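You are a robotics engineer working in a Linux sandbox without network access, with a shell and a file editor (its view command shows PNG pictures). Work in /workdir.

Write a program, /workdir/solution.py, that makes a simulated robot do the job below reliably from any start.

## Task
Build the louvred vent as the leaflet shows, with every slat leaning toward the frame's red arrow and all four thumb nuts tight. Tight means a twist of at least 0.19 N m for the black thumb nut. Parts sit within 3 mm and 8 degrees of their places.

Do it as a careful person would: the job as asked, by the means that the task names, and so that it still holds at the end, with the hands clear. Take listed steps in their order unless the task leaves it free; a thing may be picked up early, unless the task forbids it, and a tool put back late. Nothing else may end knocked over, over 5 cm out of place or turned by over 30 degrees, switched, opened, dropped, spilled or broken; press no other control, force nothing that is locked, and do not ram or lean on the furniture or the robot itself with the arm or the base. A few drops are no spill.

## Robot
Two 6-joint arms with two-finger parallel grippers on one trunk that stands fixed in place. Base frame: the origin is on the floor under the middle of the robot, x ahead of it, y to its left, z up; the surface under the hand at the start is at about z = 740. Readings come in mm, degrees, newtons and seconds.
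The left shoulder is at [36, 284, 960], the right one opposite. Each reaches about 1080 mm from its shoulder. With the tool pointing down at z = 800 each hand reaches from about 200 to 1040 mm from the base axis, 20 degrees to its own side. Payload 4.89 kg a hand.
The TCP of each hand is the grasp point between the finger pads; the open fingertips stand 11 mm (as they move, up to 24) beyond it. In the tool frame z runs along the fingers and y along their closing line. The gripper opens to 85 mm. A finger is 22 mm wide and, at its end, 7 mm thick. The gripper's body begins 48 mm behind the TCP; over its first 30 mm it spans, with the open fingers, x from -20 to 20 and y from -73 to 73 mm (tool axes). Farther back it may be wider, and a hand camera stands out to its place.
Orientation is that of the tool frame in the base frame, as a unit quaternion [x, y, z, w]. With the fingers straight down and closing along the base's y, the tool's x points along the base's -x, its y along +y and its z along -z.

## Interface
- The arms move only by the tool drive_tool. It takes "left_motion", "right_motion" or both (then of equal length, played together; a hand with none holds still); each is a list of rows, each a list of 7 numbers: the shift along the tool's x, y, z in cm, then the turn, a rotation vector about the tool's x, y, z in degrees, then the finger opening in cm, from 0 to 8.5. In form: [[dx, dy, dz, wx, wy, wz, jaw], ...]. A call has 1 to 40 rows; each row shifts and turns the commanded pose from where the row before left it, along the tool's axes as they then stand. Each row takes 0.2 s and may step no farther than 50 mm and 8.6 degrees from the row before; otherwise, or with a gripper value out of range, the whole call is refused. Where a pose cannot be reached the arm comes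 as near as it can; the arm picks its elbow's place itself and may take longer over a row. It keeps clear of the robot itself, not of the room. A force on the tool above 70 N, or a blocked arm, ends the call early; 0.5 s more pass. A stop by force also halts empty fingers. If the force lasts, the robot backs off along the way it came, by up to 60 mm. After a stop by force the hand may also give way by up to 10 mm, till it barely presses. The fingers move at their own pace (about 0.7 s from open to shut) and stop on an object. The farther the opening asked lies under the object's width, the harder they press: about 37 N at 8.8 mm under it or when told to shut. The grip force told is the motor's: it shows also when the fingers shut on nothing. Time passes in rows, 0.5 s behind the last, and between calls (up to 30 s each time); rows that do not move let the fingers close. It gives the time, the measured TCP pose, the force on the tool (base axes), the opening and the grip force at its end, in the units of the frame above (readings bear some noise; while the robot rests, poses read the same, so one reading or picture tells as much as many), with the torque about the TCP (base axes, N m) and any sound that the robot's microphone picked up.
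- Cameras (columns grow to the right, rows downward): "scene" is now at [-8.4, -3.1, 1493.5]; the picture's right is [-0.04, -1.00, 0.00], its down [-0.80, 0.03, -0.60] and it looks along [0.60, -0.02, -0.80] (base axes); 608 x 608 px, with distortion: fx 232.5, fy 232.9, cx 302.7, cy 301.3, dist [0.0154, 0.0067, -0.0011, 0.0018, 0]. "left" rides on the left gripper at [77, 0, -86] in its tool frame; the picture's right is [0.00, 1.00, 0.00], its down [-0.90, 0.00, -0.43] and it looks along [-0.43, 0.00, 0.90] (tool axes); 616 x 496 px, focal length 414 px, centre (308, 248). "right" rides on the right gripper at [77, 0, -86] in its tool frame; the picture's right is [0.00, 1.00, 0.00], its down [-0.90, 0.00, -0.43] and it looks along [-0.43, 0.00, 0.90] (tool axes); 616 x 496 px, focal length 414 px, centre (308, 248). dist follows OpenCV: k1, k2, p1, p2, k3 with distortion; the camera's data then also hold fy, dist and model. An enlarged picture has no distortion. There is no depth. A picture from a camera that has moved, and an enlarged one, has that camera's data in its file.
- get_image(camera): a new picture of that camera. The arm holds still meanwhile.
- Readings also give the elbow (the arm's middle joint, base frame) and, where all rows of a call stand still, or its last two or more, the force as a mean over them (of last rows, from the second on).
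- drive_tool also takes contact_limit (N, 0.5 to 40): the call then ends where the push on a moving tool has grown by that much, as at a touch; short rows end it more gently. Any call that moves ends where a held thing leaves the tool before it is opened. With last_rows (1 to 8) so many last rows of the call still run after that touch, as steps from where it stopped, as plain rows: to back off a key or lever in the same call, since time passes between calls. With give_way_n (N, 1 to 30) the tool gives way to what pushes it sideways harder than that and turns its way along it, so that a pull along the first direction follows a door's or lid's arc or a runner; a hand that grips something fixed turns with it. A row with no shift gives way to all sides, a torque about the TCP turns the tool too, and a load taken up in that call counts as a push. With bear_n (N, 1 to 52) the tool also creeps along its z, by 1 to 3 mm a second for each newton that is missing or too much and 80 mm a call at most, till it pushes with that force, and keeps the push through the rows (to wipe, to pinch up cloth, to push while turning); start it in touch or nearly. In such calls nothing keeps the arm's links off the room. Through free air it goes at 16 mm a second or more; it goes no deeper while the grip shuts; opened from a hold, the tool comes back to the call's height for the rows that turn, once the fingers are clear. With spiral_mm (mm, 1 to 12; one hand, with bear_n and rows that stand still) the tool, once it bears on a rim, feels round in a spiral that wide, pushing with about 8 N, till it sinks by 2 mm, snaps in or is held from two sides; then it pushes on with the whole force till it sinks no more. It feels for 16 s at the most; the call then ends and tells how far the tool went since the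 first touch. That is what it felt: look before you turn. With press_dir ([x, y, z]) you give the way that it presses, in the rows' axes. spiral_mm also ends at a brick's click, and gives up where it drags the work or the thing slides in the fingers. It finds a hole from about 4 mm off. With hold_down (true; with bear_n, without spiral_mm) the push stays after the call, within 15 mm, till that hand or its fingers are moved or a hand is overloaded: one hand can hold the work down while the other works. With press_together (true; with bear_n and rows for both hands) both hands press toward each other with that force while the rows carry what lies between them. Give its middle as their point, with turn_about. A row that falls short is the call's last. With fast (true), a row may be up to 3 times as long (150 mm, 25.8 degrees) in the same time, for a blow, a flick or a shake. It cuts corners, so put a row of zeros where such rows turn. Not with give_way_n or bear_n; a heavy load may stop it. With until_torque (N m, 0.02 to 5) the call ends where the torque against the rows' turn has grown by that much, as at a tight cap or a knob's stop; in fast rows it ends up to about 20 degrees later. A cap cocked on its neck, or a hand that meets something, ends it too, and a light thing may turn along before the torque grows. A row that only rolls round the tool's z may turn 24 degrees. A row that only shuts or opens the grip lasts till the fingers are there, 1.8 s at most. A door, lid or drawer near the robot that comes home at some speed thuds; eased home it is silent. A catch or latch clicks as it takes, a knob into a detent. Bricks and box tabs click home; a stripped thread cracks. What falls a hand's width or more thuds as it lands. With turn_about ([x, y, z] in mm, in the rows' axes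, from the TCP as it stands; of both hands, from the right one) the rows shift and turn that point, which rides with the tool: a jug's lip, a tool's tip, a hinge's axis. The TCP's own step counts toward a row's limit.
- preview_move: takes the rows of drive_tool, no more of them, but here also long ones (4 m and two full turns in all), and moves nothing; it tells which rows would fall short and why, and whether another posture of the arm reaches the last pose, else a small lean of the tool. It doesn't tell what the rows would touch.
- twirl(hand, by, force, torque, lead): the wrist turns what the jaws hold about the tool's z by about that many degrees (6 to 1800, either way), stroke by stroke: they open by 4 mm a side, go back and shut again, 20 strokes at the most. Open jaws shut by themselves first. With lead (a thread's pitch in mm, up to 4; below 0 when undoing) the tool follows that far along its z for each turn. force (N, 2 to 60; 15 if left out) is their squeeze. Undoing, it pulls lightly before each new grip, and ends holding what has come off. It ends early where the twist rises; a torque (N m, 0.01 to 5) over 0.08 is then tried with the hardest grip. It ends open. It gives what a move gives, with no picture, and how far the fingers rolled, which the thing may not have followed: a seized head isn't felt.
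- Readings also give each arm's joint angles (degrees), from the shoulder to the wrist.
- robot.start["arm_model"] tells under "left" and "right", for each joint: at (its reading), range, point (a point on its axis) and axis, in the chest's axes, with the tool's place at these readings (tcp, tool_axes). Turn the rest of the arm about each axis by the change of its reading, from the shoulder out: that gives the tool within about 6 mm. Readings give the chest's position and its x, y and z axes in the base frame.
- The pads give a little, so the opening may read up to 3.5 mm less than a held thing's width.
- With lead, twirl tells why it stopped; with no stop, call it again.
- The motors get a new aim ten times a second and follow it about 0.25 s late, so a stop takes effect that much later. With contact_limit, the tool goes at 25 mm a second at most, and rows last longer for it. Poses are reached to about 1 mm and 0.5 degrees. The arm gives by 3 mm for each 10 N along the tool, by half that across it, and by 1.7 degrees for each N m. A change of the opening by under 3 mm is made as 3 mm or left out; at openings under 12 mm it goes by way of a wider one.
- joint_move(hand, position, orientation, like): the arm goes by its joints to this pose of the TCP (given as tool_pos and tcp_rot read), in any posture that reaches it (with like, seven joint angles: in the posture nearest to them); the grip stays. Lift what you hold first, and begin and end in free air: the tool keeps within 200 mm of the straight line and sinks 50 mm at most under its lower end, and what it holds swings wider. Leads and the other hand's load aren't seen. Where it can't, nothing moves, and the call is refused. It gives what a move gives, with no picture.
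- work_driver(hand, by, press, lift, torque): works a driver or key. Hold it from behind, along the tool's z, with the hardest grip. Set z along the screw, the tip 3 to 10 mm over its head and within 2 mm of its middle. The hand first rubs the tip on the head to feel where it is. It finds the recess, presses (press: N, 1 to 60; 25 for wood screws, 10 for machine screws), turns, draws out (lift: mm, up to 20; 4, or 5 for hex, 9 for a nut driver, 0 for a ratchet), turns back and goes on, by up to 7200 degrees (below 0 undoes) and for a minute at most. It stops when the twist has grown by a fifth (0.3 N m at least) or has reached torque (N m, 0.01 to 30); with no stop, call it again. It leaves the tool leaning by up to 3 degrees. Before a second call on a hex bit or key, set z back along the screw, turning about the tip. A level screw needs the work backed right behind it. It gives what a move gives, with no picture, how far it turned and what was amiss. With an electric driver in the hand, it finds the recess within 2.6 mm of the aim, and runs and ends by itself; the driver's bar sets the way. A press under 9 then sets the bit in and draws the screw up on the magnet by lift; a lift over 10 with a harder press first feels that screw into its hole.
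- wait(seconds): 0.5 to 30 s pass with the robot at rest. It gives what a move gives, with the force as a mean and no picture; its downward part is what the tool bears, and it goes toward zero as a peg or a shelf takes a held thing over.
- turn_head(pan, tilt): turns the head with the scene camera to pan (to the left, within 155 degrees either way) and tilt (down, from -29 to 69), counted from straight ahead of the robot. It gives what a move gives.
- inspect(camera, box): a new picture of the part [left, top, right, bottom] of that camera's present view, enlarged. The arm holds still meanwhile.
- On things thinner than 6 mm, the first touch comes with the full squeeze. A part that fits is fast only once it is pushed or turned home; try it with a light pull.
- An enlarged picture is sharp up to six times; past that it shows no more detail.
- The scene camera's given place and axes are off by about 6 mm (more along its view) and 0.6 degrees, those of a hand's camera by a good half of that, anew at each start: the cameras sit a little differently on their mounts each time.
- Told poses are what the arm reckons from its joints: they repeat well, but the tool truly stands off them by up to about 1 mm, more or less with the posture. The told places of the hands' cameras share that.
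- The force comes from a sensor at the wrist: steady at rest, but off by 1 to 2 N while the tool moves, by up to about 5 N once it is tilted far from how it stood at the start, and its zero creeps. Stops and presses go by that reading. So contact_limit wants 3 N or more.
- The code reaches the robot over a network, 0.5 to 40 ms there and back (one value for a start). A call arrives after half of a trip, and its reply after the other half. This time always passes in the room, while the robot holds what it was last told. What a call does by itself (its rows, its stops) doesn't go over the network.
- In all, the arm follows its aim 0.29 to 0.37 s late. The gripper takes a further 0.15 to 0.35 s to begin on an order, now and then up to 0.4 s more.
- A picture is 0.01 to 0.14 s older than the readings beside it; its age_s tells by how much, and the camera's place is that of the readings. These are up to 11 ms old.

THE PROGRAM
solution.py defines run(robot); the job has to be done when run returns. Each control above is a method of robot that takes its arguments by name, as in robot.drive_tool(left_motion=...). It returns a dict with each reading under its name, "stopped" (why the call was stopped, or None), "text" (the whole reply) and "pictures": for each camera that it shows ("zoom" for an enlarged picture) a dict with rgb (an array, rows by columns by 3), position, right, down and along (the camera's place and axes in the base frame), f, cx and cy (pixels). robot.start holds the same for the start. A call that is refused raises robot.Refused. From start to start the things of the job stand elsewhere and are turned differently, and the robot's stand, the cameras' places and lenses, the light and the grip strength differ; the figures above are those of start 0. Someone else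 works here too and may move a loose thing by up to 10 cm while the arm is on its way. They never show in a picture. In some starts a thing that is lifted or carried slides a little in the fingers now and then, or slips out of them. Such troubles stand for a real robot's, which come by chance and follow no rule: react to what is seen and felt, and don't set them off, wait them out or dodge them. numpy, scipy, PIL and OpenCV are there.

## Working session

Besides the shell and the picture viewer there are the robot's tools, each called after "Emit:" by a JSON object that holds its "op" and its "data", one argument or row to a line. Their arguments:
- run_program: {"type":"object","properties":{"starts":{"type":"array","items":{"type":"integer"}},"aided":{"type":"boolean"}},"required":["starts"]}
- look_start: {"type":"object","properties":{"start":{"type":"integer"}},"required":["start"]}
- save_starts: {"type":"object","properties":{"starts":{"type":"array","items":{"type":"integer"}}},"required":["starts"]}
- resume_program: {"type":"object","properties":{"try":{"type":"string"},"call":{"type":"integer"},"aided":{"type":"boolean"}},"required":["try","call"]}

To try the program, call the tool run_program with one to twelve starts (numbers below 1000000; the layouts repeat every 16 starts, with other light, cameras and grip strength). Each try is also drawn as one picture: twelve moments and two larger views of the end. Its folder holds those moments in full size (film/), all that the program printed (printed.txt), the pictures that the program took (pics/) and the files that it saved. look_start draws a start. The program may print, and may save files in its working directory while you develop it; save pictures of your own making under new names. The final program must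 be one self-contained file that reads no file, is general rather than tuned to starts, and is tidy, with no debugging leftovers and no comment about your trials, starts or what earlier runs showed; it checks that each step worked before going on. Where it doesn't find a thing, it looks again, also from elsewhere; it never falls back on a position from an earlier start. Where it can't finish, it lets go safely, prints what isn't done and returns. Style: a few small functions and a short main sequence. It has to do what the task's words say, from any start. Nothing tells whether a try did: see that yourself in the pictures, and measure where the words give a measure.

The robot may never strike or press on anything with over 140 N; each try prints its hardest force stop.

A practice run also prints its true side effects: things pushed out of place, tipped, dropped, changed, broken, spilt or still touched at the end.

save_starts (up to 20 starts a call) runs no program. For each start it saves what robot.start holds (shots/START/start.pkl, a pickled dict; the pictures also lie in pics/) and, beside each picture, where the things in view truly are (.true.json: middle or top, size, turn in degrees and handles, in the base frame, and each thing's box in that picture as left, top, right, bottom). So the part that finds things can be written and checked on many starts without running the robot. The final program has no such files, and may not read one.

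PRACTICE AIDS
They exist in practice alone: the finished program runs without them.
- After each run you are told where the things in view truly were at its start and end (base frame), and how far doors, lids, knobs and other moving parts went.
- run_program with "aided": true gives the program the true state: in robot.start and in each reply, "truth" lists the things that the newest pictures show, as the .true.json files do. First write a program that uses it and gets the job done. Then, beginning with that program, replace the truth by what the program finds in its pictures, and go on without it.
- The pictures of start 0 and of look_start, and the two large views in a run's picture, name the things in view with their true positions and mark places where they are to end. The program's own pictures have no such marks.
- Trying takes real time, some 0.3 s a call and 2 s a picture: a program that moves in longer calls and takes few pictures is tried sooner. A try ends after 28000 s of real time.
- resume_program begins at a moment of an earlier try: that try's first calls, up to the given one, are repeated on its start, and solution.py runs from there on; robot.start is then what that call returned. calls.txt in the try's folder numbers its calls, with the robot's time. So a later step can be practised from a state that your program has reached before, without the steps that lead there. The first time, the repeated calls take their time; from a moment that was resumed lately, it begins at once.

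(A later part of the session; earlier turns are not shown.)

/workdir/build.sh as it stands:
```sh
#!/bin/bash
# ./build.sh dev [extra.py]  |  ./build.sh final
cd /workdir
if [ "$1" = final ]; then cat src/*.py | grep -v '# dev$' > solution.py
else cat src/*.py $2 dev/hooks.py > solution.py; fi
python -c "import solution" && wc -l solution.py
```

```bash
cd /workdir && cat src/50_plan.py src/60_skills.py
```

```text
# ---------------------------------------------------------------- choosing grips

class Handling(NamedTuple):
    point: tuple        # where the part is pinched
    depth: float        # how far the fingertips reach past that point
    width: float        # how wide the part is there
    take: float         # the opening to take it
    release: float      # the opening to let it go
    entry: float        # how far above its seat it meets the studs or the slots
    press: float        # the push that seats it, in N


HANDLING = {COMB: Handling((0, 0, 0), 4, 22, 34, 28, 61, 9), SLAT: Handling((6.15, 0, 14), 5, 2, 14, 12, 14, 9),
            SLEEVE: Handling((0, 0, 15), 10, 14, 24, 21, 59, 5), GUARD: Handling((0, 0, 12), 6, 18, 32, 28, 13, 9),
            NUT: Handling((0, 0, 3), 7, 26, 36, 34, 5, 4)}


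class Grip(NamedTuple):
    tool: np.ndarray    # the tool's pose when the fingers shut
    hold: np.ndarray    # the part's pose in the tool after that
    jaw: float
    cost: float
    by_ear: bool = False


def pinch(shape, point, spin, pitch=0):
    """The tool's pose on a part that it takes from above."""
    use = HANDLING[shape]
    return shift(*point) @ turn(z=spin) @ DOWN @ turn(y=pitch) @ shift(z=use.depth - finger_tip(use.width))


def ear_grips(pose):
    """A slat that lies flat stands up between fingers that shut on one of its ears."""
    for y, spin, jaw in product((-60, 60, -64, 64, -68, 68), (90, -90), (20, 16)):
        tool = on_table(pose @ shift(-6, y, -15)) @ turn(z=spin) @ DOWN @ shift(z=-finger_tip(jaw) - .5)
        hold = inv(shift(-6.15, y, -14) @ turn(z=spin) @ DOWN @ shift(z=-finger_tip(2)))
        yield Grip(tool, hold, jaw, 2 + (abs(y) - 60) / 4 + (20 - jaw) / 2 + 4 * (hold[0, 3] < 0), True)


def pinches(shape, pose):
    """Tool poses on a part, with a cost each."""
    point, up = HANDLING[shape].point, pose[2, :3]
    if shape.period:
        for y, spin, pitch in product((0, -15, 15, -30, 30), (90, -90), (0, -15, 15)):
            middle = -42 * np.sign(spin) * (shape is COMB)      # puts one of its holes under the camera
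            yield pinch(shape, np.add(point, (0, middle + y, 0)), spin, pitch), abs(y) / 20 + abs(pitch) / 6
    elif up[2] > .9:
        for spin, pitch in product(range(0, 360, 15), (0, -15, 15, -30)):
            yield pinch(shape, point, spin, pitch), abs(pitch) / 6
    else:
        heading = np.degrees(np.arctan2(up[1], up[0]))
        for side, pitch in product(SIDES, (45, 35, 55, 20)):
            yield pinch(shape, point, heading + 90 + 90 * side, pitch * side), 2 + abs(pitch - 45) / 10


def grips(part):
    """The ways to take a part as it lies."""
    shape, pose = part
    if shape is SLEEVE and pose[2, 2] < -.5:
        pose = pose @ turn(y=180)
    if shape is SLAT and pose[2, 2] < .85:
        yield from ear_grips(pose)
    if shape is SLAT and abs(pose[2, 0]) < .14:                 # in a slot it comes free when it is plumb
        pose = pose @ shift(-6, 0, -14) @ turn(y=np.degrees(pose[2, 0])) @ shift(6, 0, 14)
    for (tool, cost), narrower in product(pinches(shape, pose), (0, 4 - 2 * (shape is SLAT))):
        lean = 1 + (pose @ tool)[2, 2]
        yield Grip(pose @ tool, inv(tool), HANDLING[shape].take - narrower, cost + narrower / 4 + 10 * lean)


def tool_for(shape, pose, hold):
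    """Where the tool is when the part that it holds is at a pose, or as low as the combs let the fingers go."""
    tool = pose @ inv(hold)
    tips = apply(tool, pads_shape(2).corners)[:, 2].min()
    return shift(z=max(0, TABLE + 22 - tips) * (shape is SLAT and pose[2, 3] > TABLE + 25)) @ tool


def likenesses(shape, pose):
    """The poses that come to the same as the given one."""
    return [pose @ turn(z=spin) for spin in range(0, 360, shape.period or 15)]


def trouble(arm, tool, jaw, points):
    """How awkward a tool pose is: infinite where it is out of reach or in the way of something."""
    if not all(arm.reaches(shift(z=lift) @ tool, 4) for lift in (0, 85)):
        return np.inf
    room = clearance(tool, jaw, points)
    return np.inf if room < -2.5 else max(0, 3 - room) ** 2 + max(0, 10 - room) / 10


def best_goal(arm, shape, hold, goals, points):
    chosen = np.inf, None
    for cost, goal in sorted(goals, key=first):
        if cost + .5 < chosen[0]:
            cost += trouble(arm, tool_for(shape, goal, hold), HANDLING[shape].release, points) / 10
            chosen = min(chosen, (cost, goal), key=first)
    return chosen


def plan(bench, parts, goals, arms):
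    """The cheapest way to bring one of the parts to one of the goals: part, arm, grip and goal, or None."""
    options, chosen = [], (np.inf, None)
    for part in parts:
        points = bench.obstacles(part)
        in_the_way = (abs(inv(bench.frame.pose) @ part.pose)[:2, 3] < (135, 87)).all()
        for grip in grips(part):
            failed = sum(1 + 2 * (tool[:3, 0] @ grip.tool[:3, 0] > .9) for tool in bench.tried
                         if norm((tool - grip.tool)[:3, 3]) < 12)
            options += [(grip.cost + failed - 50 * in_the_way, part, arm, grip, points) for arm in arms]
    for cost, part, arm, grip, points in sorted(options, key=first):
        if cost + .5 < chosen[0]:
            cost += trouble(arm, grip.tool, grip.jaw, points)
        if cost + .5 < chosen[0]:
            more, goal = best_goal(arm, part.shape, grip.hold, goals, points)
            chosen = min(chosen, (cost + more, (part, arm, grip, goal)), key=first)
    log('plan', chosen[0], chosen[1] and (chosen[1][0], chosen[1][1].side, chosen[1][2].hold[:3, 3], chosen[1][2][2:]))  # dev
    return chosen[1]


def free_spots(bench, shape):
    """Poses on bare table at which a part can be let go, the cheaper the better both hands get at them."""
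    view, rest = bench.overview, turn(y=30 * (shape is SLAT))
    rest = shift(z=TABLE - apply(rest, shape.corners)[:, 2].min()) @ rest

    def footprint(pose, points):
        return np.int32(view.pixels(apply(inv(view.camera), apply(pose, points) * (1, 1, 0) + (0, 0, TABLE))))

    bare, spots = np.uint8(colour_masks(view)['table']), []
    for kind, pose in bench.besides():
        cv2.fillConvexPoly(bare, cv2.convexHull(footprint(pose, kind.corners)), 0)
    room = cv2.distanceTransform(bare, cv2.DIST_L2, 3)
    for x, y, yaw in product(range(450, 900, 30), range(-450, 451, 30), range(0, 360, 45)):
        pose = shift(x, y) @ turn(z=yaw) @ rest
        if (space := room[tuple(footprint(pose, shape.points[::11]).T[::-1])].min()) > 15:
            spots.append((np.hypot(x - 550, 2 * y) / 100 + max(0, 55 - space) / 5, pose))
    return sorted(spots, key=first)[:150]


# ---------------------------------------------------------------- handling

def reach_down(arm, tool, jaw):
    """Brings the fingers round what they are to grip, feeling for anything in their way."""
    near = tool @ shift(z=-22)
    arm.grip(jaw)
    if not arm.move(near, step=5, contact_limit=8):
        arm.settle(near)
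        arm.move(arm.pose @ shift(z=(inv(arm.pose) @ tool)[2, 3]), step=2.5, contact_limit=6)
    log('at grip', (inv(tool) @ arm.pose)[:3, 3], arm.force)  # dev
    if norm((tool - arm.pose)[:3, 3]) > 4:
        raise Setback('the fingers met something on their way down')


def pick(bench, arm, part, grip, first_view):
    """Takes a part up, after a last look from just above it."""
    shape, arm.jaw = part.shape, 50
    bench.tried.append(grip.tool)
    travel(bench, arm, grip.tool @ shift(z=-75))
    views, others = [first_view, arm.view()], bench.besides(part)
    pose = fit(views, shape, part.pose, (3, 3, 4, 3, 8 if shape is SLAT else 3, 3), others)[0]
    part.pose, match = fit(views[1:], shape, pose, (.5, .5, .05, .05, .05, .2), others, reaches=(3, 2))
    log('last look', part, match)  # dev
    show('last', views, [part])  # dev
    if match < .42:
        raise Setback(f'the {shape.name} is not where it was')
    grip = min(grips(part), key=lambda other: norm(other.hold - grip.hold) + abs(other.jaw - grip.jaw))
    reach_down(arm, grip.tool, grip.jaw)
    if grip.by_ear:
        arm.hold = grip.hold
        arm.grip(0, rows=10, bear_n=3)
    else:
        arm.hold = shift(*(inv(arm.pose) @ grip.tool)[:3, 3] * (1, 0, 1)) @ grip.hold
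        arm.grip(0)
    arm.load = part
    log('gripped', arm.width, arm.force)  # dev
    arm.move(shift(z=14) @ arm.pose, step=3)
    log('lifted', arm.width, arm.force, arm.torque)  # dev
    if not holding(arm):
        raise Setback(f'the fingers have no hold of the {shape.name}')
    check_hold(arm)  # dev


def holding(arm):
    width = HANDLING[arm.load.shape].width
    return max(1, width - 4) < arm.width < width + 2.5


def check_hold(arm):
    """Measures whether the part has slid or swung in the fingers; gives the picture."""
    part, view, fits = arm.load, arm.view(), []
    if not holding(arm):
        raise Setback(f'the {part.shape.name} has slipped out')
    tool = view.blockers[0][1]
    pivot = tool @ shift(z=finger_tip(arm.width) - 6)
    for drop, swing, across in product((0, 4), (0, -6, 6), (0, 1)):
        start = pivot @ shift(z=drop) @ turn(y=swing) @ inv(pivot) @ tool @ arm.hold
        spread = .1 + 4 * across, .5, .03 + drop, 1, .03 + abs(swing), .5
        pose, match = fit([view], part.shape, start, spread, pivot=pivot, reaches=(16, 8, 4, 2, 2))
        fits.append((match - .02 * bool(drop) - .03 * across - .05 * bool(swing), pose))
    log('hold', offset(pivot, tool @ arm.hold, best(fits)), '%.2f' % fits[0][0], max(fits, key=first)[0], true_offset(pivot, part.shape, best(fits)))  # dev
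    show('hold', view, [(part.shape, best(fits))])  # dev
    if max(map(first, fits)) < .35:
        raise Setback(f'the {part.shape.name} sits awry in the fingers')
    part.pose = best(fits)
    arm.hold = inv(tool) @ part.pose
    return view


def line_up(bench, arm, seat, height):
    """Brings the held part over its seat, checking on both the part and the frame from there."""
    for _ in range(4):
        view = check_hold(arm)
        if arm.load.shape is not GUARD:
            check_frame(bench, view)
        goal = shift(z=height) @ bench.frame.pose @ seat @ inv(arm.hold)
        if norm((goal - arm.pose)[:2, 3]) < 4:
            return
        arm.move(goal)


def lower(arm, start, end, press):
    """Lowers a held part from a pose till it bears on something; gives how far short of a height that is."""
    stop = arm.move(start, step=4, contact_limit=6)
    if not stop:
        arm.settle(start)
    for height, step in (start[2, 3] - 10, 1.2), (end + 5, 4), (end - 8, 1):
        if not stop and height < arm.pose[2, 3] - 2:
            stop = arm.move(shift(z=height - arm.pose[2, 3]) @ arm.pose, step=step, contact_limit=3.5 + step / 2)
    if stop:
        arm.grip(0, rows=5, bear_n=press, press_dir=[float(part) for part in -arm.pose[2, :3]])
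    log('lowered, short by', arm.pose[2, 3] - end, arm.force, arm.torque)  # dev
    return arm.pose[2, 3] - end


def insert(bench, arm, seat):
    """Puts the held part onto its studs or into its slots."""
    shape, use = arm.load.shape, HANDLING[arm.load.shape]
    travel(bench, arm, shift(z=use.entry + 22) @ bench.frame.pose @ seat @ inv(arm.hold))
    for nudge in (0, 0), (0, 0), (1.5, 0), (-1.5, 0), (0, 1.5), (0, -1.5):
        line_up(bench, arm, seat, use.entry + 22)
        over, place = arm.pose, bench.frame.pose @ shift(*nudge) @ seat
        short = lower(arm, shift(z=use.entry + 5) @ place @ inv(arm.hold), tool_for(shape, place, arm.hold)[2, 3], use.press)
        if short < -7:
            raise Setback(f'nothing bears the {shape.name} at its place')
        if short < min(8, use.entry - 2):
            return
        arm.move(shift(z=over[2, 3] - arm.pose[2, 3]) @ arm.pose, step=5)
    raise Setback(f'the {shape.name} does not go in')


def let_go(arm, jaw):
    arm.grip(jaw)
    arm.load = None
    arm.move(arm.pose @ shift(z=-30), step=8)


def check_seat(bench, arm, part, seat):
    """Counts a part as built in if it shows in its place."""
    shape, part.pose = part.shape, bench.frame.pose @ seat
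    view = close_view(bench, arm, part)
    check_frame(bench, view)
    spread = (2, 2, 3, 3, 5, 2) if shape is SLAT else (1, 1, 3, .5, .5, .5)
    part.pose, match = fit([view], shape, bench.frame.pose @ seat, spread, bench.besides(part))
    error = inv(bench.frame.pose @ seat) @ part.pose
    log('seat', error[:3, 3], turn_of(error), match, Thing(*part))  # dev
    show('seat', view, [part, bench.frame])  # dev
    if match < .55 or norm(error[:3, 3]) > 2.8 or norm(turn_of(error)) > 7:
        raise Setback(f'the {shape.name} does not sit in its place')
    part.seat = seat


def set_down(bench, arm):
    """Puts the held part on the bare table."""
    shape, use = arm.load.shape, HANDLING[arm.load.shape]
    goal = best_goal(arm, shape, arm.hold, free_spots(bench, shape), bench.obstacles())[1]
    if goal is None:
        raise Setback(f'there is no room to set the {shape.name} down')
    tool = goal @ inv(arm.hold)
    log('set down', Thing(shape, goal))  # dev
    travel(bench, arm, shift(z=40) @ tool)
    lower(arm, shift(z=15) @ tool, tool[2, 3], 3)
    let_go(arm, use.take)


def build_in(bench, shape, seat):
    """Takes a loose part to its seat or, if no hand can, to a better spot on the table."""
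    if not bench.loose(shape):
        scan(bench, shape)

    def choose(parts, arms):
        seats = [(0, pose) for pose in likenesses(shape, bench.frame.pose @ seat)]
        if way := plan(bench, parts, seats, arms):
            return *way, True
        if way := plan(bench, parts, free_spots(bench, shape), arms):
            return *way, False
        raise Setback(f'no hand can get at a {shape.name}')

    part, arm, grip, *_ = choose(bench.loose(shape), bench.arms)
    crosswise = lean_and_yaw(grip.tool)[1] - 80 * np.sign(arm.posture(grip.tool)[1])
    view = inspect_part(bench, arm, part, crosswise)
    part, arm, grip, goal, direct = choose([part], sorted(bench.arms, key=lambda other: other is not arm))
    pick(bench, arm, part, grip, view)
    if direct:
        seat = inv(bench.frame.pose) @ goal
        insert(bench, arm, seat)
        let_go(arm, HANDLING[shape].release)
        check_seat(bench, arm, part, seat)
    else:
        set_down(bench, arm)
        raise Setback(f'a {shape.name} had to be set down on its way')


def upright_grip(bench, shape, pose, ignored):
    """The arm and the tool pose to take hold of a part from straight above, or None."""
    points, use = bench.obstacles(ignored), HANDLING[shape]
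    tools = [level(like) @ pinch(shape, use.point, 90) for like in likenesses(shape, pose)]
    cost, way = min([(trouble(arm, tool, use.take, points) + norm((tool - arm.pose)[:3, 3]) / 300
                      + abs(arm.posture(tool)[1]) / 200, (arm, tool)) for arm, tool in product(bench.arms, tools)],
                    key=first)
    return way if cost < np.inf else None


def draw_nearer(bench, nut):
    """Slides the vent by the guard's handle, no farther than it takes to bring a nut within reach."""
    guard, points = bench.built(GUARD)[0], bench.obstacles(bench.frame, *bench.built(*WANTED))
    way = upright_grip(bench, *guard, guard)
    for length, heading in product(range(10, 150, 5), np.radians([180, 160, 200, 140, 220])):
        enough, pull = (shift(far * np.cos(heading), far * np.sin(heading)) for far in (length - 7, length))
        room = gap([box((-130, 130), (-82, 82), (0, 70))], apply(inv(pull @ bench.frame.pose), points))
        if way and room > 4 and upright_grip(bench, NUT, enough @ nut.pose, nut):
            arm, tool = way
            log('pull', pull[:2, 3], room)  # dev
            travel(bench, arm, shift(z=60) @ tool)
            reach_down(arm, tool, HANDLING[GUARD].take)
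            arm.grip(0)
            start = arm.pose
            arm.move(pull @ start, step=2, contact_limit=25)
            log('pulled', arm.force, arm.torque)  # dev
            bench.move_frame(shift(*(arm.pose - start)[:2, 3]) @ bench.frame.pose)
            let_go(arm, HANDLING[GUARD].take)
            check_frame(bench, close_view(bench, arm, guard))
            return
    raise Setback('a nut is out of reach and the vent cannot be drawn nearer')


def tighten(bench, nut):
    """Runs a nut down its stud till the wrist feels the full twist."""
    if not upright_grip(bench, *nut, nut):
        draw_nearer(bench, nut)
    if not (way := upright_grip(bench, *nut, nut)):
        raise Setback('a nut is out of reach')
    arm, tool = way
    view = close_view(bench, arm, nut, lean_and_yaw(tool)[1])
    pose, match = fit([view], *nut, (3, 3, .05, .05, .05, .05), bench.besides(nut), reaches=(12, 6, 3, 2))
    log('nut', Thing(NUT, pose), match)  # dev
    if match < .55:
        raise Setback('a nut is not where it was')
    tool = shift(*(pose - nut.pose)[:2, 3]) @ tool
    arm.jaw = 50
    travel(bench, arm, shift(z=40) @ tool)
    reach_down(arm, tool, HANDLING[NUT].take)
    for _ in range(5):
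        reply = arm.read(bench.robot.twirl(hand=arm.side, by=1800, force=15, torque=TWIST, lead=1))
        log('twirl', arm.pose[:3, 3], reply['fingers rolled'], reply['stopped'], arm.width)  # dev
        if reply['stopped']:
            break
    let_go(arm, HANDLING[NUT].take + 4)
    if 'torque' not in (reply['stopped'] or ''):
        raise Setback('a nut does not get tight')
    check_seat(bench, arm, nut, shift(*nut.seat[:2, 3], 60))
    nut.tight = True


# ---------------------------------------------------------------- the job

TWIST = .3
STEPS = ([(COMB, shift(0, 58 * side, 12) @ turn(z=90)) for side in SIDES]
         + [(SLAT, shift(x + 6.15, 0, 28)) for x in SLOTS]
         + [(SLEEVE, shift(x, y, 27)) for x, y in STUDS]
         + [(GUARD, shift(z=50) @ turn(z=90))]
         + [(NUT, shift(x, y, 66)) for x, y in STUDS])


def empty_seats(bench):
    return [(shape, seat) for shape, seat in STEPS
            if not any(norm((part.seat - seat)[:2, 3]) < 5 for part in bench.built(shape))]


def recover(bench):
    """Empties the hands and finds out anew where everything is."""
    for arm in bench.arms:
        if arm.load and not holding(arm):
            let_go(arm, max(HANDLING[arm.load.shape].take, arm.width + 6))
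    if bench.scene_error is None:
        prepare(bench)
    survey(bench)
    for arm in bench.arms:
        if arm.load:
            set_down(bench, arm)
            survey(bench)


def build(bench):
    recover(bench)
    for shape, seat in empty_seats(bench):
        log('=====', shape.name, seat[:3, 3])  # dev
        if shape in (SLAT, SLEEVE) and not bench.built(shape):
            survey(bench)
        build_in(bench, shape, seat)
    for nut in bench.built(NUT):
        if not nut.tight:
            tighten(bench, nut)


def undone(bench):
    return ([f'a {shape.name} is not in place' for shape, _ in empty_seats(bench)]
            + ['a nut is not tight' for nut in bench.built(NUT) if not nut.tight])


def run(robot):
    bench, stalls = Bench(robot), []
    while undone(bench) and stalls.count(len(undone(bench))) < 4:
        try:
            build(bench)
        except (Setback, robot.Refused) as setback:
            print('Looking again:', setback)
            stalls.append(len(undone(bench)))
    for arm in bench.arms:
        park(bench, arm)
    print('Not done: ' + '; '.join(undone(bench)[:1]) if undone(bench) else 'The vent is built and its nuts are tight.')
```

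```bash
cd /workdir && cat dev/hooks.py dev/r.py dev/ed.py dev/t14.py dev/t9.py dev/v.py; ls runs; ls dev
```

```text
# ---------------------------------------------------------------- dev hooks
import os, pickle, time, traceback
np.set_printoptions(precision=2, suppress=True, linewidth=200)
DEV = dict(n=0, t=0, truth=[], pics=0, calls=[], dir='.', quiet=False, states={}, bench=None)
def _truth_pose(t):
    n = t['name'].split()[-1]
    P = shift(*t['centre']) @ turn(z=t['yaw']) @ turn(y=t['tilt'])
    if n in ('frame', 'guard'): P[2, 3] = t['foot_top_z'][0]
    return P @ turn(z=90) if n in ('comb', 'guard') else P
def _fmt(a):
    if isinstance(a, Thing):
        P = a.pose; r = inv(level(P)) @ P
        s = '%s %s yaw %.1f tilt %.1f pitch %.1f' % (a.shape.name, P[:3, 3].round(1), turn_of(level(P))[2], np.degrees(np.arctan2(r[0, 2], r[2, 2])), np.degrees(np.arcsin(np.clip(r[2, 1], -1, 1))))
        if hasattr(a, 'match'): s += ' m%.2f' % a.match
        c = [(norm(_truth_pose(t)[:3, 3] - P[:3, 3]), i) for i, t in enumerate(DEV['truth']) if t['name'].endswith(a.shape.name)]
        if c and min(c)[0] < 30:
            t = DEV['truth'][min(c)[1]]; s += ' (true %s y%d t%d)' % ((_truth_pose(t) - P)[:3, 3].round(1), t['yaw'], t['tilt'])
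        return s
    if isinstance(a, str): return a.split('hand): ')[-1]
    if isinstance(a, (float, np.floating)): return '%.2f' % a
    if isinstance(a, (list, tuple)): return '[' + ' '.join(map(_fmt, a)) + ']'
    return str(a)
def offset(pivot, a, b):
    d = inv(pivot) @ b @ inv(a) @ pivot
    return ' '.join('%.1f' % x for x in [*d[:3, 3], *turn_of(d)])
def true_offset(pivot, shape, pose):
    c = [t for t in DEV['truth'] if t['name'].endswith(shape.name) and norm(t['centre'] - pose[:3, 3]) < 30]
    if not c: return ''
    t = min(c, key=lambda t: norm(t['centre'] - pose[:3, 3])); centre = apply(pose, (0, 0, 11 * (shape is GUARD)))
    return 'TRUE %s tilt %d height %d' % (((t['centre'] - centre) @ pivot[:3, :3]).round(1), t['tilt'], t['foot_top_z'][1] - t['foot_top_z'][0])
def log(*a):
    line = '#%d %ds c%d ' % (DEV['n'], DEV['t'], time.process_time()) + ' '.join(map(_fmt, a))
    if DEV['dir'] == '.':
        with open('log.txt', 'a') as f: f.write(line + '\n')
    elif not DEV['quiet']: _print(line)
_print = print
def print(*a):
    log('PRINT', *a)
    if DEV['dir'] == '.': _print('#%d' % DEV['n'], *a)
def show(tag, views, items):
    if DEV['quiet']: return
    ims = []
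    for view in views if isinstance(views, list) else [views]:
        im = view.rgb.clip(0, 255).astype('u1')
        for shape, pose in items:
            for tint, pts, out in outline(view, shape, pose):
                px = view.pixels(apply(inv(view.camera) @ pose, pts)).round().astype(int); im[px[:, 1], px[:, 0]] = 255, 0, 255
        ims.append(im)
    cv2.imwrite('%s/v%04d_%s.jpg' % (DEV['dir'], DEV['n'], tag), np.hstack(ims)[..., ::-1], [cv2.IMWRITE_JPEG_QUALITY, 92, cv2.IMWRITE_JPEG_SAMPLING_FACTOR, cv2.IMWRITE_JPEG_SAMPLING_FACTOR_444])
def _strip(reply):
    reply = dict(reply)
    reply['pictures'] = {k: {a: b for a, b in p.items() if a != 'rgb'} for k, p in reply.get('pictures', {}).items()}
    return reply
_init = Bench.__init__
def _init2(self, robot):
    _init(self, robot); DEV['bench'] = self
Bench.__init__ = _init2
def _state():
    b = DEV['bench']
    if b is None: return None
    return dict(things=[(t.shape.name, {k: v for k, v in vars(t).items() if k != 'shape'}) for t in b.things], error=b.scene_error,
                arms=[dict(mount=a.mount, jaw=a.jaw, hold=a.hold, load=b.things.index(a.load) if a.load in b.things else None, pose=a.pose, width=a.width) for a in b.arms])
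def _restore(b, st):
    kinds = {s.name: s for s in WANTED}; b.things = []
    for name, d in st['things']:
        t = Thing(kinds[name], d['pose']); vars(t).update(d); b.things.append(t)
    b.scene_error = st['error']
    for a, d in zip(b.arms, st['arms']):
        a.mount, a.jaw, a.hold, a.load = d['mount'], d['jaw'], d['hold'], None if d['load'] is None else b.things[d['load']]
class Recorder:
    def __init__(s, robot):
        s.robot, s.start, s.Refused = robot, robot.start, robot.Refused
        DEV['calls'].append(('start', {}, _strip(robot.start))); DEV['truth'] = robot.start.get('truth', [])
    def __getattr__(s, name):
        def call(**k):
            DEV['states'][DEV['n']] = _state()
            DEV['n'] += 1
            try: reply = getattr(s.robot, name)(**k)
            except s.Refused as e:
                DEV['calls'].append((name, k, str(e))); log('REFUSED', name, str(e)[:200]); raise
            DEV['calls'].append((name, k, _strip(reply))); DEV['t'] = reply.get('time_s', DEV['t'])
            if name == 'get_image': DEV['truth'] = reply.get('truth', [])
            return reply
        return call
_run = run
def run(robot):
    try: _run(Recorder(robot))
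    except Exception: log(traceback.format_exc()); _print(traceback.format_exc())
    finally: log('end'); DEV['states'][DEV['n']] = _state(); pickle.dump(DEV['calls'], open('calls.pkl', 'wb')); pickle.dump(DEV['states'], open('states.pkl', 'wb'))
from v import *
import v as V, json
exec(compile(open('/workdir/dev/hooks.py').read(),'hooks','exec'),V.__dict__)
from v import *
from v import _restore,_fmt,_truth_pose,_print
print=_print
V.DEV['dir']='/workdir/tmp'
class Run:
    def __init__(s,name):
        s.dir=glob.glob(f'/workdir/runs/{name}')[0]; s.calls=pickle.load(open(s.dir+'/calls.pkl','rb'))
        s.states=pickle.load(open(s.dir+'/states.pkl','rb')) if os.path.exists(s.dir+'/states.pkl') else {}
        files=sorted(glob.glob(s.dir+'/pics/*.png'),key=lambda f:int(os.path.basename(f).split('_')[0])); files=[f for f in files if not os.path.basename(f).startswith('000_')]
        idx=[i for i,c in enumerate(s.calls) if i and isinstance(c[2],dict) and c[2]['pictures']]
        s.files=dict(zip(idx,files[-len(idx):])) if len(idx)<=len(files) else dict(zip(idx,files))
        s.log=open(s.dir+'/log.txt').read().split('\n')
    def picture(s,n):
        p=dict(list(s.calls[n][2]['pictures'].values())[0]); p['rgb']=cv2.imread(s.files[n])[...,::-1].copy(); return p
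    def reading(s,n):
        while not(isinstance(s.calls[n][2],dict) and 'left_tool_pos' in s.calls[n][2]): n-=1
        return s.calls[n][2]
    def truth(s,n): return s.calls[n][2].get('truth',[])
    def tiles(s,n):
        while s.calls[n][0]!='inspect' or s.calls[n][1]['camera']!='scene': n-=1
        a=n
        while s.calls[a-1][0]=='inspect': a-=1
        return [s.picture(i) for i in range(a,n+1)],a-1
    def bench(s,n,after=False):
        """state just before call n's reply is used"""
        class R:
            start=s.reading(n)
            def get_image(_,camera): return dict(pictures={camera:s.picture(n)})
        b=Bench(R()); _restore(b,s.states[n if after else n-1]); V.DEV['truth']=s.truth(n); V.DEV['n']=n
        return b
    def view(s,n):
        b=s.bench(n); arm=b.arms[s.calls[n][1]['camera']=='right']; return b,arm,arm.view()
    def find(s,tag): return [int(l.split()[0][1:]) for l in s.log if l.startswith('#') and ' '.join(l.split()[3:]).startswith(tag)]
def sub(f,a,b):
    import glob
    f=glob.glob(f'/workdir/src/{f}*')[0] if not '/' in str(f) else f
    s=open(f).read(); assert s.count(a)==1,(f,a,s.count(a)); open(f,'w').write(s.replace(a,b))
def func(f,name,text):
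    """replace a top-level function"""
    import glob,re
    f=glob.glob(f'/workdir/src/{f}*')[0]; s=open(f).read()
    m=re.search(r'^def '+name+r'\(.*?(?=\n\n\n|\n*\Z)',s,re.S|re.M); assert m,name
    open(f,'w').write(s[:m.start()]+text.strip('\n')+s[m.end():] if text.strip() else s[:m.start()-3]+s[m.end():])
from r import *
r=Run(sys.argv[1]); a,b=int(sys.argv[2]),int(sys.argv[3])
for n in range(a,b):
    name,k,rep=r.calls[n]
    if name=='get_image' and k['camera']!='scene':
        side=k['camera']; p=np.array(r.reading(n)[side+'_tool_pos'])
        t=min(r.truth(n),key=lambda t:norm(t['centre']-p)); print(n,'PIC',t['name'],t['centre'],(t['centre']-p).round(1),t['yaw'],t['tilt'],t.get('foot_top_z'))
    elif name in('drive_tool','twirl'):
        side='left' if 'left_motion' in k or k.get('hand')=='left' else 'right'
        print(n,np.sum(k[side+'_motion'],0)[:3]*10 if name!='twirl' else '',{x:y for x,y in k.items() if 'motion' not in x},rep[side+'_tool_pos'],rep[side+'_force'],rep[side+'_wrist_torque'],rep[side+'_grip_width'],rep[side+'_grasp_force'],(rep['stopped'] or '')[:40],rep.get('sound',''))
from r import *
TT=pickle.load(open('tmp/tops.pkl','rb')); F=pickle.load(open('tmp/frames.pkl','rb'))
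S=[int(a) for a in sys.argv[1:]] or list(TT); V.DEBUG=len(S)==1
for s in S:
    rgb,cam,f,c,truth=TT[s]; v=View(rgb,cam,f,c)
    t=time.time(); things=[]; search(v,things,[LEAFLET,FRAME]); fr=things[-1]; assert fr.shape is FRAME
    v.camera=F[s]@inv(fr.pose)@cam; fr.pose=F[s]; things=[fr]
    search(v,things); print(s,len(things),'%.1fs'%(time.time()-t),' '.join('%s %.2f'%(k.name,min([t.match for t in things if t.shape is k] or [0])) for k in WANTED))
    T=[tpose(t) for t in truth]
    for th in things:
        c=[(norm(P[:3,3]-th.pose[:3,3]),norm(turn_of(inv(P)@th.pose)) if k is SLAT else np.degrees(np.arccos(min(1,abs(P[:3,2]@th.pose[:3,2]))))) for k,P in T if k is th.shape]
        e=np.array(min(c)) if c else None
        if len(S)==1 or (e is not None and (e[0]>4 or e[1]>6)) or (th.shape in(NUT,COMB) and th.pose[2,2]<.9): print('  ',desc(*th),'%.2f'%th.match,e)
    draw(v,things,1).save(f'tmp/top{s}.png')
    pickle.dump([(t.shape.name,t.pose) for t in things],open(f'tmp/found{s}.pkl','wb'))
import sys,glob,time,os
sys.path.insert(0,'/workdir'); sys.path.insert(0,'/workdir/dev')
for f in sorted(glob.glob('/workdir/src/*.py')): exec(compile(open(f).read(),f,'exec'))
from dat import *
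from mont import mont
from PIL import Image
np.set_printoptions(precision=2, suppress=True, linewidth=170)
KIND={'frame':FRAME,'comb':COMB,'slat':SLAT,'guard':GUARD,'sleeve':SLEEVE,'nut':NUT}
def tpose(t):
    n=t['name'].split()[-1]
    P=shift(*t['centre'])@turn(z=t['yaw'])@turn(y=t['tilt'])
    if n in('frame','guard'): P[2,3]=t['foot_top_z'][0]
    if n in('comb','guard'): P=P@turn(z=90)
    return KIND[n],P
def campose(p):
    C=np.eye(4); C[:3,:3]=np.array([p['right'],p['down'],p['along']]).T; C[:3,3]=p['position']
    u,_,vt=np.linalg.svd(C[:3,:3]); C[:3,:3]=u@vt; return C
def hview(e,mount=MOUNT):
    p=pic(e); tool=campose(p)@inv(MOUNT); tool[:3,3]=e['pose'][:3,3]; w=e['width']
    v=View(p['rgb'],tool@mount,p['f'],(p['cx']-.5,p['cy']-.5),[(pads_shape(w),tool),(hand_shape(w),tool)]); v.tool=tool; v.width=w
    return v
def draw(view,items,scale=2,crop=None,others=()):
    im=cv2.resize(view.rgb.clip(0,255).astype('u1'),None,fx=scale,fy=scale,interpolation=cv2.INTER_CUBIC); allp=[]
    for shape,pose in items:
        for tint,pts,out in outline(view,shape,pose,others):
            px=view.pixels(apply(inv(view.camera)@pose,pts)); allp.append(px)
            for u,v in (px+.5)*scale-.5: cv2.circle(im,(int(round(u)),int(round(v))),0 if scale<3 else 1,(255,0,255),-1)
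    if crop is not None and allp:
        a=np.vstack(allp); c=(a.min(0)+a.max(0))/2*scale
        im=cv2.getRectSubPix(im,(crop,crop) if np.isscalar(crop) else crop,(int(c[0])+.5,int(c[1])+.5))
    return Image.fromarray(im)

def nudged(pose,step):
    m=turn(*step[3:])@pose; m[:3,3]=pose[:3,3]+step[:3]; return m
def desc(shape,P):
    r=inv(level(P))@P
    return '%-7s %s yaw %6.1f tilt %6.1f pitch %5.1f'%(shape.name,P[:3,3].round(1),turn_of(level(P))[2],np.degrees(np.arctan2(r[0,2],r[2,2])),np.degrees(np.arcsin(r[2,1])))
002_start0
003_start0
004_start0
005_start0
005_start16
005_start32
006_start0
007_start0
008_start0
009_start2
010_start13
010_start29
010_start45
011_start13
011_start29
012_start16
012_start18
012_start19
012_start21
012_start22
012_start23
012_start24
012_start26
012_start27
012_start28
012_start29
012_start31
013_start1
013_start4
014_start1
014_start4
015_start1
015_start4
collect.py
dat.py
ed.py
hooks.py
lib0.py
lib1.py
r.py
t1.py
t10.py
t11.py
t12.py
t13.py
t14.py
t15.py
t16.py
t17.py
t18.py
t2.py
t3.py
t4.py
t5.py
t6.py
t7.py
t8.py
t9.py
util.py
v.py
x1.py
```

View /workdir/start0/pics/000_scene.png

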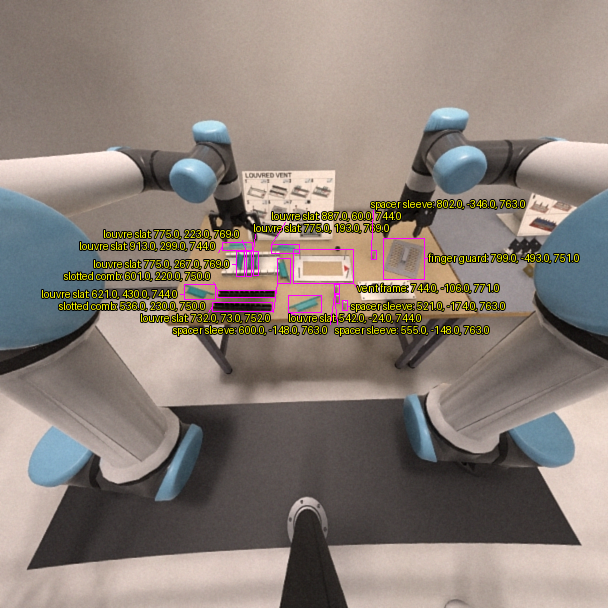

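```bash
cd /workdir && export OMP_NUM_THREADS=1 && ./build.sh dev && python -m pyflakes solution.py 2>&1 | head; time python dev/t9.py 16 21 26 27; cat dev/t15.py; grep -n "calibrated\|frame \|seat " runs/015_start1/log.txt | head -20
```

```text
1394 solution.py
python3.13: No module named pyflakes
16 23 22.1s leaflet 0.76 frame 0.75 guard 0.90 pin plate 0.83 rack 0.65 comb 0.91 slat 0.74 nut 0.59 sleeve 0.64
   slat    [741.5  74.3 743.4] yaw  101.7 tilt   42.7 pitch  -0.2 0.86 [12.9   1.76]
   slat    [775.9 224.8 769. ] yaw  -90.1 tilt   -3.6 pitch   0.1 0.74 [2.02 6.64]
21 21 25.2s leaflet 0.83 frame 0.79 guard 0.86 pin plate 0.82 rack 0.57 comb 0.88 slat 0.59 nut 0.65 sleeve 0.62
   slat    [866.2 301.9 769. ] yaw  -93.4 tilt    8.1 pitch  -0.1 0.59 [4.8  2.57]
26 22 26.8s leaflet 0.85 frame 0.80 guard 0.88 pin plate 0.84 rack 0.67 comb 0.91 slat 0.72 nut 0.73 sleeve 0.60
   slat    [800.9 393.4 743.4] yaw  167.8 tilt   74.9 pitch  -0.2 0.86 [4.86 1.17]
27 22 22.5s leaflet 0.54 frame 0.75 guard 0.89 pin plate 0.80 rack 0.66 comb 0.93 slat 0.73 nut 0.63 sleeve 0.66
   slat    [960.2 134.5 769. ] yaw   98.2 tilt   16.9 pitch  -0.2 0.74 [18.32  1.16]
   slat    [875.5 275.  769. ] yaw  -89.9 tilt   -3.0 pitch  -0.0 0.73 [2.03 6.  ]
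   nut     [ 640.  -412.3  750.6] yaw -154.3 tilt   42.0 pitch  -0.0 0.63 None
from r import *
M=pickle.load(open('tmp/mounts.pkl','rb'))
items=[]
for s in STARTS:
    d=data(s)
    for e in d['log']:
        if e['tag'] in('far','near') and e['thing']['name'].split()[-1] in sys.argv[1:]: items.append((s,e))
for tint in (-.5,-.4,-.1),(-.8,-.3,.35),(-1,-.3,.6),(-1.2,-.3,.9):
    TINTS['dark']=tint; R={}
    for s,e in items:
        v=hview(e,M[s,e['side']]); v.rgb=balanced(v.rgb).astype('f4'); k,P=tpose(e['thing'])
        Q,m=fit([v],k,P,(5,5,2,1,1,5))
        R.setdefault((k.name,e['tag']),[]).append([m,norm((Q-P)[:2,3]),(Q-P)[2,3]])
    for k,a in R.items(): a=np.array(a); print(tint,k,len(a),'match mean %.2f min %.2f'%(a[:,0].mean(),a[:,0].min()),'xy %.2f'%a[:,1].mean(),'z %.2f +- %.2f'%(a[:,2].mean(),a[:,2].std()))
1:#17 21s c3 calibrated left [-1.94 -0.67 -1.09  0.05 -0.16 -0.28  2.32 -2.57  0.01  0.    0.   -0.56] 0.91
2:#24 37s c4 calibrated right [-1.14 -0.52 -0.83  0.1   0.14  0.02  0.4  -0.13  0.04 -0.    0.   -0.03] 0.94
3:#34 42s c17 found frame [724.9 -79.6 740. ] yaw -89.9 tilt 0.0 pitch 0.0 m0.88 (true [ 0.1 -0.4 -0. ] y-90 t0)
34:#46 81s c19 frame [ 0.11  0.69 -0.02] [0.   0.   0.01] 0.91
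39:#57 100s c20 frame [ 0.16 -0.06 -0.03] [0.   0.   0.02] 0.88
40:#57 100s c20 seat comb [0.02 0.81 1.12] [ 0.17 -0.49  0.13] 0.80 comb [667.1 -78.3 753.1] yaw 0.2 tilt -0.5 pitch 0.2 (true [-0.1 -1.7 -1.1] y90 t0)
49:#68 122s c21 frame [ 0.14 -0.24 -0.01] [ 0.   -0.    0.07] 0.87
54:#79 140s c22 frame [-0.13 -0.01 -0.02] [ 0.   -0.   -0.01] 0.80
55:#79 140s c22 seat comb [0.66 0.62 1.84] [ 0.15 -0.36  0.03] 0.77 comb [783.8 -78.5 753.8] yaw 0.2 tilt -0.4 pitch 0.2 (true [ 0.2 -1.5 -1.8] y-90 t0)
57:#89 146s c29 survey [[leaflet 1] [frame 1] [guard 1] [pin plate 1] [rack 1] [comb 0] [slat 8] [nut 4] [sleeve 4]]
65:#100 179s c31 frame [-0.54 -0.12 -0.04] [ 0.   -0.    0.03] 0.65
70:#110 194s c31 frame [ 0.39  0.05 -0.  ] [ 0.    0.   -0.04] 0.74
71:#110 194s c31 seat slat [0.52 0.12 0.38] [-0.12  3.43 -0.06] 0.83 slat [725.  -13.4 768.3] yaw -89.9 tilt 3.4 pitch -0.1 (true [ 0.  -0.6 -0.3] y-90 t3)
80:#121 217s c33 frame [ 0.16 -0.33 -0.02] [-0.   -0.   -0.13] 0.61
85:#131 233s c33 frame [ 0.02  0.28 -0.01] [ 0.   -0.    0.12] 0.74
86:#131 233s c33 seat slat [0.85 0.31 0.42] [ 0.24  3.59 -0.04] 0.81 slat [725.4 -34.5 768.3] yaw -89.9 tilt 3.6 pitch 0.2 (true [-0.4 -0.5 -0.3] y-90 t3)
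95:#142 255s c35 frame [ 0.05 -0.07 -0.04] [-0.   -0.   -0.08] 0.62
100:#153 270s c36 frame [-0.08 -0.14  0.02] [ 0.   -0.    0.09] 0.74
101:#153 270s c36 seat slat [1.13 0.92 0.38] [ 0.14  3.39 -0.07] 0.82 slat [726.  -55.7 768.3] yaw -89.9 tilt 3.4 pitch 0.1 (true [ 0.  -0.3 -0.3] y-90 t3)
110:#165 293s c37 frame [ 0.32  0.3  -0.02] [-0.   -0.   -0.11] 0.60
real	1m44.124s
user	1m30.232s
sys	0m1.787s
```

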